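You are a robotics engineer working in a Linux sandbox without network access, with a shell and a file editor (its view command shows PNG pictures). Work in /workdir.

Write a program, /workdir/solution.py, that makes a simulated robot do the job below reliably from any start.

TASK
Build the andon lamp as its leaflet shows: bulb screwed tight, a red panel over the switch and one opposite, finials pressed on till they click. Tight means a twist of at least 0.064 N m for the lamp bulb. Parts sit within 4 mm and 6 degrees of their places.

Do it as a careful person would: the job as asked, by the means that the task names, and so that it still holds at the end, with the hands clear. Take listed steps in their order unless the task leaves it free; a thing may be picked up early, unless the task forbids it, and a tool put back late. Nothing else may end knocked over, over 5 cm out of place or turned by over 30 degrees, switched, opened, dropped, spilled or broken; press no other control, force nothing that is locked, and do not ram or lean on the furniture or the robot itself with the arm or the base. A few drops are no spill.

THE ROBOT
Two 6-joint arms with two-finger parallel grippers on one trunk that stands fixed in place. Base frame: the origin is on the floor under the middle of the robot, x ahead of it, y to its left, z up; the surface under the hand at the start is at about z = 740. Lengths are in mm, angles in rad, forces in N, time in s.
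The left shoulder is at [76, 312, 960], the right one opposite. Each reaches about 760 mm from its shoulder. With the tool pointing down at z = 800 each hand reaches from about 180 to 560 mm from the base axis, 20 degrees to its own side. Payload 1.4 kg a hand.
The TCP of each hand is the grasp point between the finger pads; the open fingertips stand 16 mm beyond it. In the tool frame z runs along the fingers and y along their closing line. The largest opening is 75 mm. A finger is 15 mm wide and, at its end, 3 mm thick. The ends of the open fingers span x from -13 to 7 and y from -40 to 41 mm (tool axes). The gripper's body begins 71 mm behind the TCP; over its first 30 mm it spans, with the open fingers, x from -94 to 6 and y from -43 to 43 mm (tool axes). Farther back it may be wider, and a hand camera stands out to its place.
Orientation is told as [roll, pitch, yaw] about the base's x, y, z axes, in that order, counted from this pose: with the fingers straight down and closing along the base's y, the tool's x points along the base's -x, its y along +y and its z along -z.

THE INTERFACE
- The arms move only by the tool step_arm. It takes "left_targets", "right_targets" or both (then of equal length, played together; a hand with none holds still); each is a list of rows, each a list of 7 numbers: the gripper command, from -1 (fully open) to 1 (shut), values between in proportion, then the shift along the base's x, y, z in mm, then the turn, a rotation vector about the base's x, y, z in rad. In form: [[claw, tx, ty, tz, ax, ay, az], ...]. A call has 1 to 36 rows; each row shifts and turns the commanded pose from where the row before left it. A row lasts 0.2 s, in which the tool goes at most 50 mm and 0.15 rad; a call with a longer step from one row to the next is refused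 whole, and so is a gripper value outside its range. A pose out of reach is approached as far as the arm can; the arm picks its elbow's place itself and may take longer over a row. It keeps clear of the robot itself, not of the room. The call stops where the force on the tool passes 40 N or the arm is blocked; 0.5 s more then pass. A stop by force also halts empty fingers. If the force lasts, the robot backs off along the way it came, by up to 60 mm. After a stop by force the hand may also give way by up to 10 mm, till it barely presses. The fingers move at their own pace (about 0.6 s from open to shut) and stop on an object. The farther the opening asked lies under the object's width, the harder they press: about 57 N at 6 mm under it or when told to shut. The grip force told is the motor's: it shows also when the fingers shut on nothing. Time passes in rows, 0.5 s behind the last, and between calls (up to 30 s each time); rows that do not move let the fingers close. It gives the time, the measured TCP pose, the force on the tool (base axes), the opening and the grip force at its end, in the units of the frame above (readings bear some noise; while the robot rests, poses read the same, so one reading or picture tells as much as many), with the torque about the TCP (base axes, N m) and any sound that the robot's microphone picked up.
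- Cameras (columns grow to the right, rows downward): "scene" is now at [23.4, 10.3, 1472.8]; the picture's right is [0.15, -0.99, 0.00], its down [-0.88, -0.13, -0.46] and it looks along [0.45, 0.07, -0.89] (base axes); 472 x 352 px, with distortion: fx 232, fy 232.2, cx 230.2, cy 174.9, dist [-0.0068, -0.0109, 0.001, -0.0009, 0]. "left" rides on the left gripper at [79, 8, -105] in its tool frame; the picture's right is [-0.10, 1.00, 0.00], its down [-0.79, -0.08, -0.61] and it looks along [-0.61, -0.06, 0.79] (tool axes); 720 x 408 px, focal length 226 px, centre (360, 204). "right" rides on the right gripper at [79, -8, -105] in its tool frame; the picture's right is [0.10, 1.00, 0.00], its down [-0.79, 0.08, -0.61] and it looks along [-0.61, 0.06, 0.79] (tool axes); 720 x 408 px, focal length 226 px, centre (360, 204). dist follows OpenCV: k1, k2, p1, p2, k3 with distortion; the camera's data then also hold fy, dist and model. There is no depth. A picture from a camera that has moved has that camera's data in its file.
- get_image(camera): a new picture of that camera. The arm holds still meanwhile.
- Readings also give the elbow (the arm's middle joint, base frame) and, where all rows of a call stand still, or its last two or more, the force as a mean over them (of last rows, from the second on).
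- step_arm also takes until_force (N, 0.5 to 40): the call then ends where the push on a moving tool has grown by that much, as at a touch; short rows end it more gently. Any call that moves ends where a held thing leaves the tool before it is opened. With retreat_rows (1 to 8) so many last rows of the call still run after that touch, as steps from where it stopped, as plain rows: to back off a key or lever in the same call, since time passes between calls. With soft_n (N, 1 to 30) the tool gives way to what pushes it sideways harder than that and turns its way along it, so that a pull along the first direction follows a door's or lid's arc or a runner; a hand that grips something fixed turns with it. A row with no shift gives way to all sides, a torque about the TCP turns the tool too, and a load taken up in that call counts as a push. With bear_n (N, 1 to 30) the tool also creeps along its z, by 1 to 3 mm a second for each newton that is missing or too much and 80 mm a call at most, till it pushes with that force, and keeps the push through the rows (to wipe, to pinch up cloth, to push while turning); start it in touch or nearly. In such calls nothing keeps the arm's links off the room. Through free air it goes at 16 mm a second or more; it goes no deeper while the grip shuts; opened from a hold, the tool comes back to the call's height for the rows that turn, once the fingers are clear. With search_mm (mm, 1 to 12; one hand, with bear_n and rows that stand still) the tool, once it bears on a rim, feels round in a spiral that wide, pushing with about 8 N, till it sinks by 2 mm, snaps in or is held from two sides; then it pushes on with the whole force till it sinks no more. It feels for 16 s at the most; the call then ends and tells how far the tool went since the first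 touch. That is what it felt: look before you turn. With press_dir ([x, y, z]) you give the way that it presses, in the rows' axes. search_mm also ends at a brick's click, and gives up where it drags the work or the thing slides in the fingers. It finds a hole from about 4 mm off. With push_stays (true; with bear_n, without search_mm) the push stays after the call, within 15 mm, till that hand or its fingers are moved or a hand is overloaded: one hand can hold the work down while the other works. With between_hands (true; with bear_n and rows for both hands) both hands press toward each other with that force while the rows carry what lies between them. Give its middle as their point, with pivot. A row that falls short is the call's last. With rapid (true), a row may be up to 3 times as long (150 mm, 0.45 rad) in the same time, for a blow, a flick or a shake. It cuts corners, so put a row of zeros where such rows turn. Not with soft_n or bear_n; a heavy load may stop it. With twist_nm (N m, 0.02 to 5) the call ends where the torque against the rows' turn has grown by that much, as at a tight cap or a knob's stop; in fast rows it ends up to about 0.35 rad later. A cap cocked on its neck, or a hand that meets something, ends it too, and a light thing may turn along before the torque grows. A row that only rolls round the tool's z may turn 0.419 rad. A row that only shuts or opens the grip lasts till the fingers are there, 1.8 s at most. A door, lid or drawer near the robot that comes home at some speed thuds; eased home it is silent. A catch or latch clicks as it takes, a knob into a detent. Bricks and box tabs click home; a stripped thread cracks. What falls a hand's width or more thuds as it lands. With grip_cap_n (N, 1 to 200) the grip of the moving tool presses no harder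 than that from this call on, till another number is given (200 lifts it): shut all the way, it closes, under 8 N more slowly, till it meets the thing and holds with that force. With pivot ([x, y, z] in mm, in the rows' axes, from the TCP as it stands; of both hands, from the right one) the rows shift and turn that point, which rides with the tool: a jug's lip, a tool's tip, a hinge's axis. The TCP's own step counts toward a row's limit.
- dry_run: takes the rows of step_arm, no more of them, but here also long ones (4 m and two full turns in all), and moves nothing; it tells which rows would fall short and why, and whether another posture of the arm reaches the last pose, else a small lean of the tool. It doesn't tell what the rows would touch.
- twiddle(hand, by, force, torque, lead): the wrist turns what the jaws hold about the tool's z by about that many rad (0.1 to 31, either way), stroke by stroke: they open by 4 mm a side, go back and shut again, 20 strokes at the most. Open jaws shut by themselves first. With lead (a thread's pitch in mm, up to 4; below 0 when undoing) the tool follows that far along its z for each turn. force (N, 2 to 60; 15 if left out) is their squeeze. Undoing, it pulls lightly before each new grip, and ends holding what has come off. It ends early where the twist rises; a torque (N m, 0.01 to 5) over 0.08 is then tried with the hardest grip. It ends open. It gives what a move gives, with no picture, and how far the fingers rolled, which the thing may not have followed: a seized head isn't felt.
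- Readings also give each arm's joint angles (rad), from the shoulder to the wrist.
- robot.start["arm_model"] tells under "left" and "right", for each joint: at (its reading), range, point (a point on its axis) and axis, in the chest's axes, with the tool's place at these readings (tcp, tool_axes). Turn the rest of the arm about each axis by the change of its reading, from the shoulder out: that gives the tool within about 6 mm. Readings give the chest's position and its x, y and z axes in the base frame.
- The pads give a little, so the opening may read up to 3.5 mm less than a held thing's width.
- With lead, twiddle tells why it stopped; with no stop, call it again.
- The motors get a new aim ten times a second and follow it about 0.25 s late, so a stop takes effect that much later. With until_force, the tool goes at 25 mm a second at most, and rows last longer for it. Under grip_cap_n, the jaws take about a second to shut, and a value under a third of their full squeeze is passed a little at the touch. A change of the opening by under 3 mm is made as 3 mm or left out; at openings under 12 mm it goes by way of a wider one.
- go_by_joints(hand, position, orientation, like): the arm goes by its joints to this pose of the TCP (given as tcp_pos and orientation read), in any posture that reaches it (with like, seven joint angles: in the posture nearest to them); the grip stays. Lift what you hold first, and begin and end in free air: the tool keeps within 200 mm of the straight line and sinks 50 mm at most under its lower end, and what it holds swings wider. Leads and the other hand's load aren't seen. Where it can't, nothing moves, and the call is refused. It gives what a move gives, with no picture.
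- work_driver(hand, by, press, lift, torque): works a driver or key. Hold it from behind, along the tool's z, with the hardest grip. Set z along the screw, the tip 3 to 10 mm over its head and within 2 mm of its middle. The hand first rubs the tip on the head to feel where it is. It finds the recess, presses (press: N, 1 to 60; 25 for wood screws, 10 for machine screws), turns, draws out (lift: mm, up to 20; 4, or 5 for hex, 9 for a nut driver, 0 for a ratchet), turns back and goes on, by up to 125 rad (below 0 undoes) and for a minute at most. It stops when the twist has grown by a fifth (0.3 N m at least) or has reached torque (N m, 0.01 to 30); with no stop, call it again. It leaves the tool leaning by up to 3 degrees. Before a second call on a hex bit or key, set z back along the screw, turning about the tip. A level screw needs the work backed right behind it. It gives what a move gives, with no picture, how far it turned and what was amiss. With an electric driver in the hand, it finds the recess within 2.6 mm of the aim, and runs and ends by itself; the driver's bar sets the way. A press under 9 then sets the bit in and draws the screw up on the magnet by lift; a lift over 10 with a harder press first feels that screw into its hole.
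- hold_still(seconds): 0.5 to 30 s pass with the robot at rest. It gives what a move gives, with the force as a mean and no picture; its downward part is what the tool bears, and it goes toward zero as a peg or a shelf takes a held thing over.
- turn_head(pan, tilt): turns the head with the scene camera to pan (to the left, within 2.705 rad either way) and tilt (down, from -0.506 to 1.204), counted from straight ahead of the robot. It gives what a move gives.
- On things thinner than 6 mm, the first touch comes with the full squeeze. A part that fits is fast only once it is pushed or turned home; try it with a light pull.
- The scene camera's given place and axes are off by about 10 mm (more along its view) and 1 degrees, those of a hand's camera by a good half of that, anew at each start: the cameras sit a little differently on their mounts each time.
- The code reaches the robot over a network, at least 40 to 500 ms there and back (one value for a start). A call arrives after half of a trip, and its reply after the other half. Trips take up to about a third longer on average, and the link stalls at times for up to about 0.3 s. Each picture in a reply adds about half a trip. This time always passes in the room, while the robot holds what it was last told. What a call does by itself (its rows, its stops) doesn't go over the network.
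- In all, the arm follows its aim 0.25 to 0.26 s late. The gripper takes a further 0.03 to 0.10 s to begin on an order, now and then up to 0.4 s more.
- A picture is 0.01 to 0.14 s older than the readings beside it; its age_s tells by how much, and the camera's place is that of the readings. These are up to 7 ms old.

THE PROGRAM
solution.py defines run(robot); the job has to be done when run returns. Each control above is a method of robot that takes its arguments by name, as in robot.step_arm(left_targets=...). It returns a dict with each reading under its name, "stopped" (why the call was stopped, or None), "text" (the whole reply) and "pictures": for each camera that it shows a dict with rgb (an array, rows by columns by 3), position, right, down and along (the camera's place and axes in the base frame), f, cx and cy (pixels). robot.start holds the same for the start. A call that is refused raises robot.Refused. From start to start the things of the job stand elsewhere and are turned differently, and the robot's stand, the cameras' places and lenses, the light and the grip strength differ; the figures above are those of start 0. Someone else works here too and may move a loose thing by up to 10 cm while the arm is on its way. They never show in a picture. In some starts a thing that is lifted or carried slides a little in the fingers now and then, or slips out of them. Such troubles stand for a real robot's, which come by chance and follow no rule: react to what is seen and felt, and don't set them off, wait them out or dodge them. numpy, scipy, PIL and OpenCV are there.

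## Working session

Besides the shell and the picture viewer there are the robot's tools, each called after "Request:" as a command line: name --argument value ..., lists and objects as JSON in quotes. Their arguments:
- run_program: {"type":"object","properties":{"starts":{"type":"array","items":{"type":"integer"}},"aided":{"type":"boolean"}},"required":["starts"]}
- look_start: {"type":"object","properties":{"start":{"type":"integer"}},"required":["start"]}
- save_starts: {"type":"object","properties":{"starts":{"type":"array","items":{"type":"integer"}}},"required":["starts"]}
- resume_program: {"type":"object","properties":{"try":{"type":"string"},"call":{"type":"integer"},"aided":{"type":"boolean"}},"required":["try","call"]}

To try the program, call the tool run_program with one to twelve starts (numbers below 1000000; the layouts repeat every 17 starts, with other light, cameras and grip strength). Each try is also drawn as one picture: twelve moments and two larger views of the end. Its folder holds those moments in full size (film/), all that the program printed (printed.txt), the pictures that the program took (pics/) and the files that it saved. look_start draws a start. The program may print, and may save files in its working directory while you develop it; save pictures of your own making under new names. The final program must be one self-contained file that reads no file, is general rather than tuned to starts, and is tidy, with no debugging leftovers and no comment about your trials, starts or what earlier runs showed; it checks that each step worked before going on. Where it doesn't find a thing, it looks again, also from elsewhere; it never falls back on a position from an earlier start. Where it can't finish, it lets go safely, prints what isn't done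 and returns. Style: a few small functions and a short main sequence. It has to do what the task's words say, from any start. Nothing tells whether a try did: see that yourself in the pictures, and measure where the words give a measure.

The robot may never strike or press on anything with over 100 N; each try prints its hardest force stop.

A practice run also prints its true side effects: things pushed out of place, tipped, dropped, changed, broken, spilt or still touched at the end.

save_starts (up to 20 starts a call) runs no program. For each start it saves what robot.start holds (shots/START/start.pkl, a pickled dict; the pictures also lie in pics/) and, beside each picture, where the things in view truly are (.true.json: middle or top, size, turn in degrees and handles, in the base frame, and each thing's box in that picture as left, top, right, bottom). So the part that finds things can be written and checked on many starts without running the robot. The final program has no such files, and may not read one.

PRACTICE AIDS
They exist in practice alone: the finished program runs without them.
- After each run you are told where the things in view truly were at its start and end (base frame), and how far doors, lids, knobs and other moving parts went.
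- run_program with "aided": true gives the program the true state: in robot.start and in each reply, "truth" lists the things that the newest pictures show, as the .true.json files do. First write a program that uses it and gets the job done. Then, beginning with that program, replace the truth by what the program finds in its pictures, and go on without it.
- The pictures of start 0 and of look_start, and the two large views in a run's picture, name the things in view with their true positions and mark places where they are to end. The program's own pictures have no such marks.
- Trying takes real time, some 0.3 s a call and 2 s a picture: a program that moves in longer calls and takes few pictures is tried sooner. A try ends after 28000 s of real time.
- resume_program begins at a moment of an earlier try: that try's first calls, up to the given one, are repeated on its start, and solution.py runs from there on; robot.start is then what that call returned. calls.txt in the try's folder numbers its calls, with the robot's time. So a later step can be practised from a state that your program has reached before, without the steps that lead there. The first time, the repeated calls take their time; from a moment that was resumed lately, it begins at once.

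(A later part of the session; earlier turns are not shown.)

```bash
pkill -f t72; cd /workdir; wc -l src/*.py; cat src/m_handle.py
```

```text
   139 src/a_geometry.py
    93 src/b_parts.py
   262 src/c_vision.py
    49 src/d_kinematics.py
   221 src/e_arm.py
   142 src/f_room.py
   220 src/g_bench.py
    56 src/h_find.py
   228 src/i_detect.py
   215 src/j_plan.py
    57 src/k_seats.py
   145 src/l_survey.py
   386 src/m_handle.py
   127 src/p_job.py
    18 src/z_main.py
  2358 total


# ---------------------------------------------------------------- taking and setting down

STILL, FINGER_GIVE = np.zeros(3), 5.0
JUST_TAKEN = np.array([0.8, 0.3, 0.8, 0.01, 0.012, 0.01])
SLIPPED = np.array([2, 0.5, 3, 0.02, 0.12, 0.02])
LET_GO = np.array([3, 3, 5, 0.12, 0.12, 0.05])
HOME = np.array([0.4, 0.4, 0.5, 0.005, 0.005, 0.01])
ROCKING = np.array([[0, 68, 0], [-68, 0, 0], 0 * Z, X, Y, 0 * Z]) * 0.008
WOBBLY = ROCKING @ ROCKING.T + np.diag(STANDING ** 2) / 2


def nearest_alike(kind, T, other):
    poses = T @ spin(2, np.arange(0, 2 * np.pi, 0.02)) if kind in ROUND else alike(kind, T)
    poses = np.r_[poses, poses @ UPSIDE_DOWN] if kind in REVERSIBLE else poses
    return poses[(poses[:, :3, :3] * other[:3, :3]).sum((1, 2)).argmax()]


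def confirm(bench, arm, part):
    """Corrects the pose of a thing by a picture from where the hand begins its approach."""
    if part is bench.base:
        if bench.look(arm).lamp_amiss:
            raise Setback("the base is not where it was")
        return
    before = part.pose  #dbg
    view = bench.look(arm, [part])
    print("  seen", round(view.quality, 2), round(part.share, 2), round(part.length), mm(gap(before, part.pose)))  #dbg
    if part.share < 0.42 and part.length > 40 and part.unseen < 2:
        part.doubted, part.unseen = True, part.unseen + 1
        raise Setback(f"the {part.kind} is not where it was")


def grip(bench, move):
    """Comes to a thing along the fingers, and shuts them on it; gives the pose that the tool was to have."""
    arm, hold, part = move.arm, move.hold, move.part
    if move.cost == np.inf:
        raise Setback("no grasp reaches the part")
    arm.claw = claw_for(hold["width"] + SPARE)
    back = slid(-hold["approach"], Z)
    bench.travel(arm, arm.reachable(part.pose @ hold["tool"] @ back))
    confirm(bench, arm, part)
    tool = part.pose @ hold["tool"]
    shift = norm(gap(arm.tool, tool @ back)[:3])
    if shift > 30:
        raise Setback(f"the {part.kind} has moved")
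    if shift > 2:
        arm.settle(tool @ back, tries=1)
    try:
        arm.settle(tool, tries=1)
        print("  at grasp", mm(gap(tool, arm.tool)), arm.force, true(part.kind, part.pose[:3, 3]))  #dbg
        if 1.5 < norm(gap(tool, arm.tool)[:3]) < 6:
            arm.settle(tool, tries=1)
        if norm(gap(tool, arm.tool)[:3]) > 6:
            raise Setback(f"the fingers do not get round the {part.kind}")
        arm.set_fingers(0, grip_cap_n=15 if part.kind == "bulb" else 200)
        print("  shut", arm.width, hold["width"], arm.reply[arm.name + "_gripper_force"], mm(gap(tool, arm.tool)), arm.force)  #dbg
        if not max(hold["narrow"] - 3.8, 1.2) < arm.width < hold["width"] + 2.5:
            raise Setback(f"the fingers missed the {part.kind}")
    except Setback:
        part.doubted = part is not bench.base
        arm.balked.append(arm.angles(tool)[0])
        let_go(arm, hold)
        raise
    return tool


def take(bench, move):
    """Picks a part up with the grasp of a move."""
    arm, part, tool = move.arm, move.part, grip(bench, move)
    offset, lift = (inv(arm.tool) @ tool)[:3, 3] * [1, 0, 1], part.lift
    arm.way_back = Move(0, part, arm, move.hold, part.pose)
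    part.pose, part.cover = pose(offset) @ inv(move.hold["tool"]), np.diag(SEEN_TWICE ** 2)
    part.landmark, part.lift, part.unseen, part.balks = False, LIFT, 0, 9 * (move.hold["width"] > move.hold["narrow"])
    arm.held, arm.taken, arm.approach, arm.grip = part, part.pose, move.hold["approach"], arm.width
    arm.glide(raised(arm.tool, lift + 8))


def let_go(arm, hold):
    """Takes the strain off the hand, opens it and draws it back."""
    arm.play([(arm.aim + arm.q) / 2, arm.q])
    arm.set_fingers(hold["width"] + SPARE)
    if arm.held:
        arm.held.pose, arm.held = arm.tool @ arm.held.pose, None
    arm.glide(arm.tool @ slid(-hold["approach"] - 4, Z))


def check_grasp(bench, arm, view):
    """Finds where the held part sits in the fingers now; a panel shows only its edge, which tells no slip."""
    part, tool = arm.held, arm.tool
    turn = block_diag(tool[:3, :3], tool[:3, :3])
    firm, slipped = (fitted(part.kind, raised(tool @ arm.taken, -sunk), turn @ np.diag(spread ** 2) @ turn.T,
                            [view], bench.bodies()) for sunk, spread in ((0, JUST_TAKEN), (3, SLIPPED)))
    print("  grasp", round(firm.share, 2), round(slipped.share, 2), round(firm.length), mm(gap(arm.taken, inv(tool) @ firm.pose)), mm(gap(arm.taken, inv(tool) @ slipped.pose)))  #dbg
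    part.pose = inv(tool) @ firm.pose
    if slipped.share > max(firm.share + 0.1, 0.4) and "panel" not in part.kind:
        part.pose = arm.taken = inv(tool) @ slipped.pose


def put_down(bench, move):
    """Sets the held part down on the board."""
    arm, part = move.arm, move.part
    bench.travel(arm, arm.reachable(raised(move.goal, LIFT) @ inv(part.pose)))
    check_grasp(bench, arm, bench.look(arm))
    arm.glide(raised(move.goal, -2) @ inv(part.pose), shake=True)
    let_go(arm, move.hold)
    if move.rest is not None:
        part.pose, part.rest, part.doubted = move.ends, move.rest, True


def slide_base(bench, goal):
    """Pinches the wall of the battery pocket, and slides the bare base over the board."""
    move = best_move(bench, bench.base, first_holds(bench, bench.base), goal[None], 0)
    arm, _ = move.arm, grip(bench, move)
    tool, middle, aim, moved = arm.tool, bench.base.pose[:3, 3], STILL, np.eye(4)
    end = goal[:3, 3] + FINGER_GIVE * unit(goal[:3, 3] - middle)
    try:
        for _ in range(4):
            left = (end - apply(moved, middle)) * [1, 1, 0]
            if norm(left) > 3:
                arm.feel(tool, tool[:3, 3], [(0, aim, STILL, -Z), (4 + int(norm(left) / 3), aim + left, STILL, -Z),
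                                             (4, aim + left, STILL, -Z)])
                aim, step = aim + left, gap(tool, arm.tool) * [1, 1, 0, 0, 0, 1]
                moved = nudged(tool, step) @ inv(tool)
                print("  slid", mm(gap(tool, arm.tool)), arm.force, arm.width)  #dbg
    finally:
        bench.move_lamp(moved)
        bench.lamp_cover = bench.lamp_cover + np.diag(NUDGED ** 2) * 6
        let_go(arm, move.hold)
    bench.look(arm)
    print("  base", mm(twist(moved))[[0, 1, 5]], mm(twist(bench.base.pose))[[0, 1, 5]])  #dbg


# ---------------------------------------------------------------- putting parts in

def line_up(bench, arm, seat, goal):
    """Brings the held part just over its seat, by the pictures; gives the pose in which it is seated."""
    part, posts = arm.held, [post.part for post in seat.posts]
    height = seat.entry + HOVER
    target = nearest_alike(part.kind, seat.pose, goal)
    bench.travel(arm, arm.reachable(pose(seat.aside()) @ raised(target, height) @ inv(part.pose)))
    for count in range(4):
        view = bench.look(arm, posts)
        if view.lamp_amiss:
            raise Setback("the lamp is not where it was")
        check_grasp(bench, arm, view)
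        target = nearest_alike(part.kind, seat.pose, goal)
        miss = gap(arm.tool @ part.pose, raised(target, height))
        print("  over", round(view.quality, 2), view.lamp, mm(miss), "lamp", mm(twist(bench.base.pose))[[0, 1, 5]], "seat", (seat.pose - bench.base.pose @ seat.local)[:2, 3], [round(float(p.share), 2) for p in posts], true(part.kind, (arm.tool @ part.pose)[:3, 3]))  #dbg
        if norm(miss[:2]) < 6 and norm(miss[2:] * [1, 150, 150, 150]) < 8:
            return target
        if norm(miss[:2]) > 30:
            break
        arm.settle(raised(target, height) @ inv(part.pose), tries=1)
    raise Setback(f"the {part.kind} does not come into line with its seat")


def height_over(arm, target):
    return (arm.tool @ arm.held.pose - target)[2, 3]


def way_in(arm, seat, mouth):
    """The corner with which the held part leads into the mouth of its seat, and the turn that dips that corner."""
    tool, foot = mouth @ inv(arm.held.pose), foot_of(arm.held, mouth)
    leads = np.array([(a, b, 0) for a, b in CORNERS]) * (seat.slopes > 0)
    axes = seat.base.pose[:3, :3].T
    leans = np.cross(Z, (leads * seat.slopes) @ axes)
    reach = arm.angles(np.array([pose(foot, lean) @ pose(-foot) @ tool for lean in leans]))[1]
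    pick = (reach.clip(None, 0.08) + RANDOM.uniform(0, 0.04, 4)).argmax()
    return leads[pick] @ axes, leans[pick]


def touch_down(arm, rim):
    """Sets the held part on the rim of its seat, and takes its height in the fingers from that touch."""
    part = arm.held
    arm.feel(rim @ inv(part.pose), foot_of(part, rim),
             [(0, 9 * Z, STILL, STILL), (6, -2 * Z, STILL, STILL), (5, -2 * Z, STILL, -3 * Z), (3, -2 * Z, STILL, -3 * Z)])
    print("  touch", mm(gap(rim, arm.tool @ part.pose)), arm.force)  #dbg
    slip = inv(arm.tool) @ raised(arm.tool, min(-height_over(arm, rim), 3))
    part.pose, arm.taken = slip @ part.pose, slip @ arm.taken


def enter(arm, seat, target):
    """Feels the held part into the mouth of its seat; tells whether it went in."""
    mouth = raised(target, seat.entry)
    foot, (lead, lean) = foot_of(arm.held, mouth), way_in(arm, seat, mouth)
    back = -lead * (3.8 if seat.kind == "post" else 2 if seat.posts else 2.6)
    rim = pose(foot + back, lean) @ pose(-foot) @ mouth
    arm.settle(raised(rim, 9) @ inv(arm.held.pose), 1.5)
    print("  near", mm(gap(raised(rim, 9), arm.tool @ arm.held.pose)), lead)  #dbg
    if seat.posts:
        steps = [(0, back + 9 * Z, lean, STILL), (6, back - Z, lean, STILL), (5, 4 * lead - Z, lean, STILL),
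                 (5, 4 * lead - 7 * Z, 0.3 * lean, STILL), (4, 2 * lead - 11 * Z, STILL, -Z),
                 (6, -min(15, seat.entry + 3) * Z, STILL, -Z)]
    else:
        touch_down(arm, rim)
        steps = [(0, back - Z, lean, -3 * Z), (10, lead - Z, lean, lead - 3 * Z),
                 (6, -2 * Z, STILL, 0.5 * lead - 3 * Z), (8, -4 * Z, STILL, -3 * Z)]
    arm.feel(mouth @ inv(arm.held.pose), foot, steps)
    print("  in", mm(gap(mouth, arm.tool @ arm.held.pose)), arm.force, arm.torque * 100)  #dbg
    return height_over(arm, mouth) < -(min(7.5, seat.entry - 3) if seat.posts else 3.5)


def slide_down(arm, target, drop):
    """Wiggles the held part down its seat till it is this high above it, or sinks no more."""
    tool, foot = target @ inv(arm.held.pose), foot_of(arm.held, target)
    sway = 1.5 * target[:3, 0] * ("panel" in arm.held.kind)
    push = 0.5
    while push < 6 and height_over(arm, target) > drop + 0.5:
        before = height_over(arm, target)
        heights = np.linspace(before, max(before - 15 if before < 55 else 45, drop - 2), 5)
        rows = 2 + int(before - heights[-1]) // 16
        sides = np.array([0, 1, -1, 1, -1]) * (before < 55)
        arm.feel(tool, foot, [(rows * (k > 0), h * Z, STILL, s * sway - push * Z) for k, (h, s) in enumerate(zip(heights, sides))]
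                 + [(4, heights[-1] * Z, STILL, -push * Z)])
        print("  down", mm(gap(target, arm.tool @ arm.held.pose)), push, arm.force, arm.torque * 100, said(arm.reply))  #dbg
        push += 2 * (height_over(arm, target) > heights[-1] + 3) + 3 * (height_over(arm, target) > before - 1)


def back_out(arm, seat, target):
    """Lifts the held part straight out of its seat; tells whether it came free."""
    arm.play([arm.q])
    for pull in (0, 2, 4):
        height = height_over(arm, target)
        top = max(height, seat.entry + HOVER)
        arm.feel(raised(arm.tool, -height), foot_of(arm.held, target),
                 [(0, height * Z, STILL, STILL), (6 + int(top - height) // 5, top * Z, STILL, pull * Z)])
        if height_over(arm, target) > seat.entry + 3:
            return True
    return False


def check_seat(bench, arm, seat, part):
    """Looks whether a part that was let go sits in its seat, from more sides as long as that isn't plain."""
    left, part.pose = part.pose, nearest_alike(part.kind, seat.pose, part.pose)
    part.rest, part.seated = None, True
    views = [bench.look(arm)]
    for last in (False, False, True):
        home, amiss = (fitted(part.kind, T, spread, views[-2:], bench.bodies([part]))
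                       for T, spread in ((part.pose, HOME), (left, LET_GO)))
        off = gap(nearest_alike(part.kind, part.pose, amiss.pose), amiss.pose)
        astray = amiss.share > max(home.share + 0.15, 0.55) and (norm(off[:3]) > 3.5 or norm(off[3:]) > 0.1)
        print("  check", round(views[-1].quality, 2), round(home.share, 2), round(home.length), mm(gap(part.pose, home.pose)), round(amiss.share, 2), round(amiss.length), mm(off), true(part.kind, part.pose[:3, 3]))  #dbg
        if not astray and (max(home.share, amiss.share) > 0.3 if last else home.share > 0.5 and home.length > 50):
            seat.part, part.landmark = part, part.kind == "post"
            part.cover = WOBBLY if part.landmark else part.cover
            return
        views += [] if last else close_view(bench, part, views)
    part.pose, part.seated, part.doubted, part.lift = amiss.pose, False, True, max(LIFT, seat.entry + HOVER)
    raise Setback(f"the {part.kind} does not sit in its seat")


def put_in(bench, seat, move):
    """Sets the held part into its seat."""
    arm, part = move.arm, move.part
    drop = (move.goal - seat.pose)[2, 3]
    part.balks += 1
    target = line_up(bench, arm, seat, move.goal)
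    bench.lamp_cover, arm.heard = bench.lamp_cover + np.diag(NUDGED ** 2), ""
    try:
        if enter(arm, seat, target):
            slide_down(arm, target, drop)
    except Setback:
        if arm.lost_hold():
            raise
    seat.fast |= seat.kind == "finial" and snapped(arm)
    highest = min(drop + seat.entry / 2, seat.entry - 3)
    if height_over(arm, target) > highest and not snapped(arm) and back_out(arm, seat, target):
        raise Setback(f"the {part.kind} does not go in")
    let_go(arm, move.hold)
    check_seat(bench, arm, seat, part)


# ---------------------------------------------------------------- pressing a finial on

def snapped(arm):
    return "snap" in arm.heard or "click" in arm.heard


def pressing_move(bench, finial):
    """A way to hold a finial on its pin with which the arm can press hard."""
    options = []
    for arm in bench.arms:
        holds = grasps("finial")[grasps("finial")["width"] < 17]
        q, reach = arm.angles(finial.pose @ holds["tool"])
        holds = holds[reach > 0]
        holds["price"] += (40 - arm.strength(q[reach > 0])).clip(0) / 2
        options += [(arm, holds)] * bool(len(holds))
    return best_move(bench, finial, options, finial.pose[None], 0)


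def press_finial(bench, seat):
    """Takes hold of a finial that sits on its pin, and presses ever harder till it snaps on."""
    move = pressing_move(bench, seat.part)
    arm, _ = move.arm, grip(bench, move)
    tool, foot, arm.heard = arm.tool, foot_of(seat.part, seat.part.pose), ""
    bench.lamp_cover = bench.lamp_cover + np.diag(NUDGED ** 2)
    print("  pressing", arm.name, round(move.cost, 1), np.degrees(np.arccos(-tool[2, 2])).round(), arm.strength(arm.q[None]))  #dbg
    try:
        for push in np.linspace(4, np.clip(arm.strength(arm.q[None])[0], 10, 37), 12):
            sunk = (arm.tool - tool)[2, 3] * Z
            arm.feel(tool, foot, [(0, sunk, STILL, (3 - push) * Z), (5, sunk, STILL, -push * Z)])
            print("  press", round(push), mm(gap(tool, arm.tool)), arm.force, arm.width, said(arm.reply))  #dbg
            if snapped(arm) or norm(gap(tool, arm.tool)[:3]) > 20:
                break
        arm.feel(tool, foot, [(0, sunk, STILL, -push * Z), (7, -Z, STILL, STILL)])
    finally:
        seat.fast = snapped(arm)
        let_go(arm, move.hold)
    if not seat.fast:
        arm.balked.append(arm.angles(tool)[0])
        raise Setback("the finial does not snap on")


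# ---------------------------------------------------------------- screwing the bulb in

BULB_WIDTH, BULB_SQUEEZE, BULB_TWIST, PITCH, BULB_DOWN = 32, 12, 0.1, 2.7, RECESS_FLOOR + 41


def longest_stroke(bench, middle):
    """The arm that can turn farthest round the bulb, the pose at which it begins, and the angle."""
    angles, strokes = np.linspace(0, -4 * np.pi, 145), []
    for arm, tilt in itertools.product(bench.arms, np.linspace(-0.9, 0.9, 9)):
        tools = pose(middle) @ spin(2, angles) @ spin(1, tilt) @ TOOL_DOWN @ slid(-8, Z)
        q, reach = arm.angles(np.stack([tools, tools @ slid(-45, Z)]))
        room = arm_clearance(arm, q[0], bench.obstacles(t for t in bench.things if t.kind == "bulb"), BULB_WIDTH + SPARE)
        good = (reach[0] > 0.06) & (room > 4) & np.r_[True, abs(np.diff(q[0], axis=0)).max(1) < 0.3]
        for first in np.flatnonzero(good[:72] & (reach[1, :72] > 0.02)):
            count = np.r_[good[first:first + 28], False].argmin()
            worth = -angles[count - 1] - abs(tilt) + 2 * reach[0, first:first + count].min().clip(None, 0.2)
            strokes.append((worth, arm, tools[first], -angles[count - 1]))
    if not strokes:
        raise Setback("no hand can turn the bulb")
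    return max(strokes, key=lambda stroke: stroke[0])[1:]


def turn_stroke(arm, tool, middle, angle):
    """Turns the bulb by one stroke, pressing it down meanwhile; tells how far, and whether the twist stopped it."""
    rows, push, tight = 4 + int(angle / 0.1), -6 * Z, False
    arm.set_fingers(0, grip_cap_n=BULB_SQUEEZE)
    try:
        if abs(arm.width - BULB_WIDTH) > 4:
            raise Setback("the fingers missed the bulb")
        arm.feel(tool, middle, [(0, STILL, STILL, STILL), (4, STILL, STILL, push)])
        arm.feel(tool, middle, [(0, STILL, STILL, push), (rows, STILL, -angle * Z, push)], twist_nm=BULB_TWIST)
        arm.feel(tool, middle, [(0, STILL, -angle * Z, push), (4, STILL, -angle * Z, -Z)])
    except Setback:
        tight = "torque grew" in (arm.reply["stopped"] or "")
        if not tight:
            raise
    finally:
        print("  stroke", tight, mm(gap(tool, arm.tool)), arm.width, arm.force, arm.torque * 100, said(arm.reply)[:60])  #dbg
        arm.set_fingers(BULB_WIDTH + SPARE + 6)
    arm.move([arm.aim])
    turned = (1 - gap(tool, arm.tool)[5]) % (2 * np.pi) - 1
    arm.feel(tool, middle, [(0, STILL, -turned * Z, STILL), (5 + int(turned / 0.13), STILL, STILL, STILL),
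                            (5, STILL, STILL, STILL)])
    return turned, tight


def screw_bulb(bench, seat):
    """Screws the bulb in, stroke by stroke, till it is down its thread and the twist has stopped two strokes running."""
    bulb = seat.part
    arm, tool, angle = longest_stroke(bench, apply(bulb.pose, 7 * Z))
    print("  strokes", arm.name, angle, tool[2, 2])  #dbg
    tool, stops = pose(-bulb.pose[:3, 3]) @ tool, 0
    arm.claw = claw_for(BULB_WIDTH + SPARE)
    bench.travel(arm, arm.reachable(pose(bulb.pose[:3, 3]) @ tool @ slid(-45, Z)))
    if bench.look(arm).lamp_amiss:
        raise Setback("the lamp is not where it was")
    arm.glide(pose(bulb.pose[:3, 3]) @ tool, shake=True)
    try:
        for _ in range(int(30 / angle) + 3):
            turned, tight = turn_stroke(arm, pose(bulb.pose[:3, 3]) @ tool, apply(bulb.pose, 7 * Z), angle)
            sunk = min(turned * PITCH / (2 * np.pi), bulb.pose[2, 3] - BULB_DOWN)
            bulb.pose, stops = raised(bulb.pose, -sunk), (stops + 1) * tight
            bench.lamp_cover = bench.lamp_cover + np.diag(NUDGED ** 2)
            bench.look(arm)
            print("  bulb", round(turned, 2), bulb.pose[2, 3].round(1), mm(twist(bench.base.pose))[[0, 1, 5]], true("bulb", 0 * Z), true("holder", 0 * Z))  #dbg
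            seat.fast = stops > 1 and turned < 0.5 and bulb.pose[2, 3] < BULB_DOWN + PITCH
            if seat.fast:
                return
    finally:
        bulb.doubted = not seat.fast
        arm.glide(pose(bulb.pose[:3, 3]) @ tool @ slid(-45, Z))
    raise Setback("the bulb does not get tight")
```

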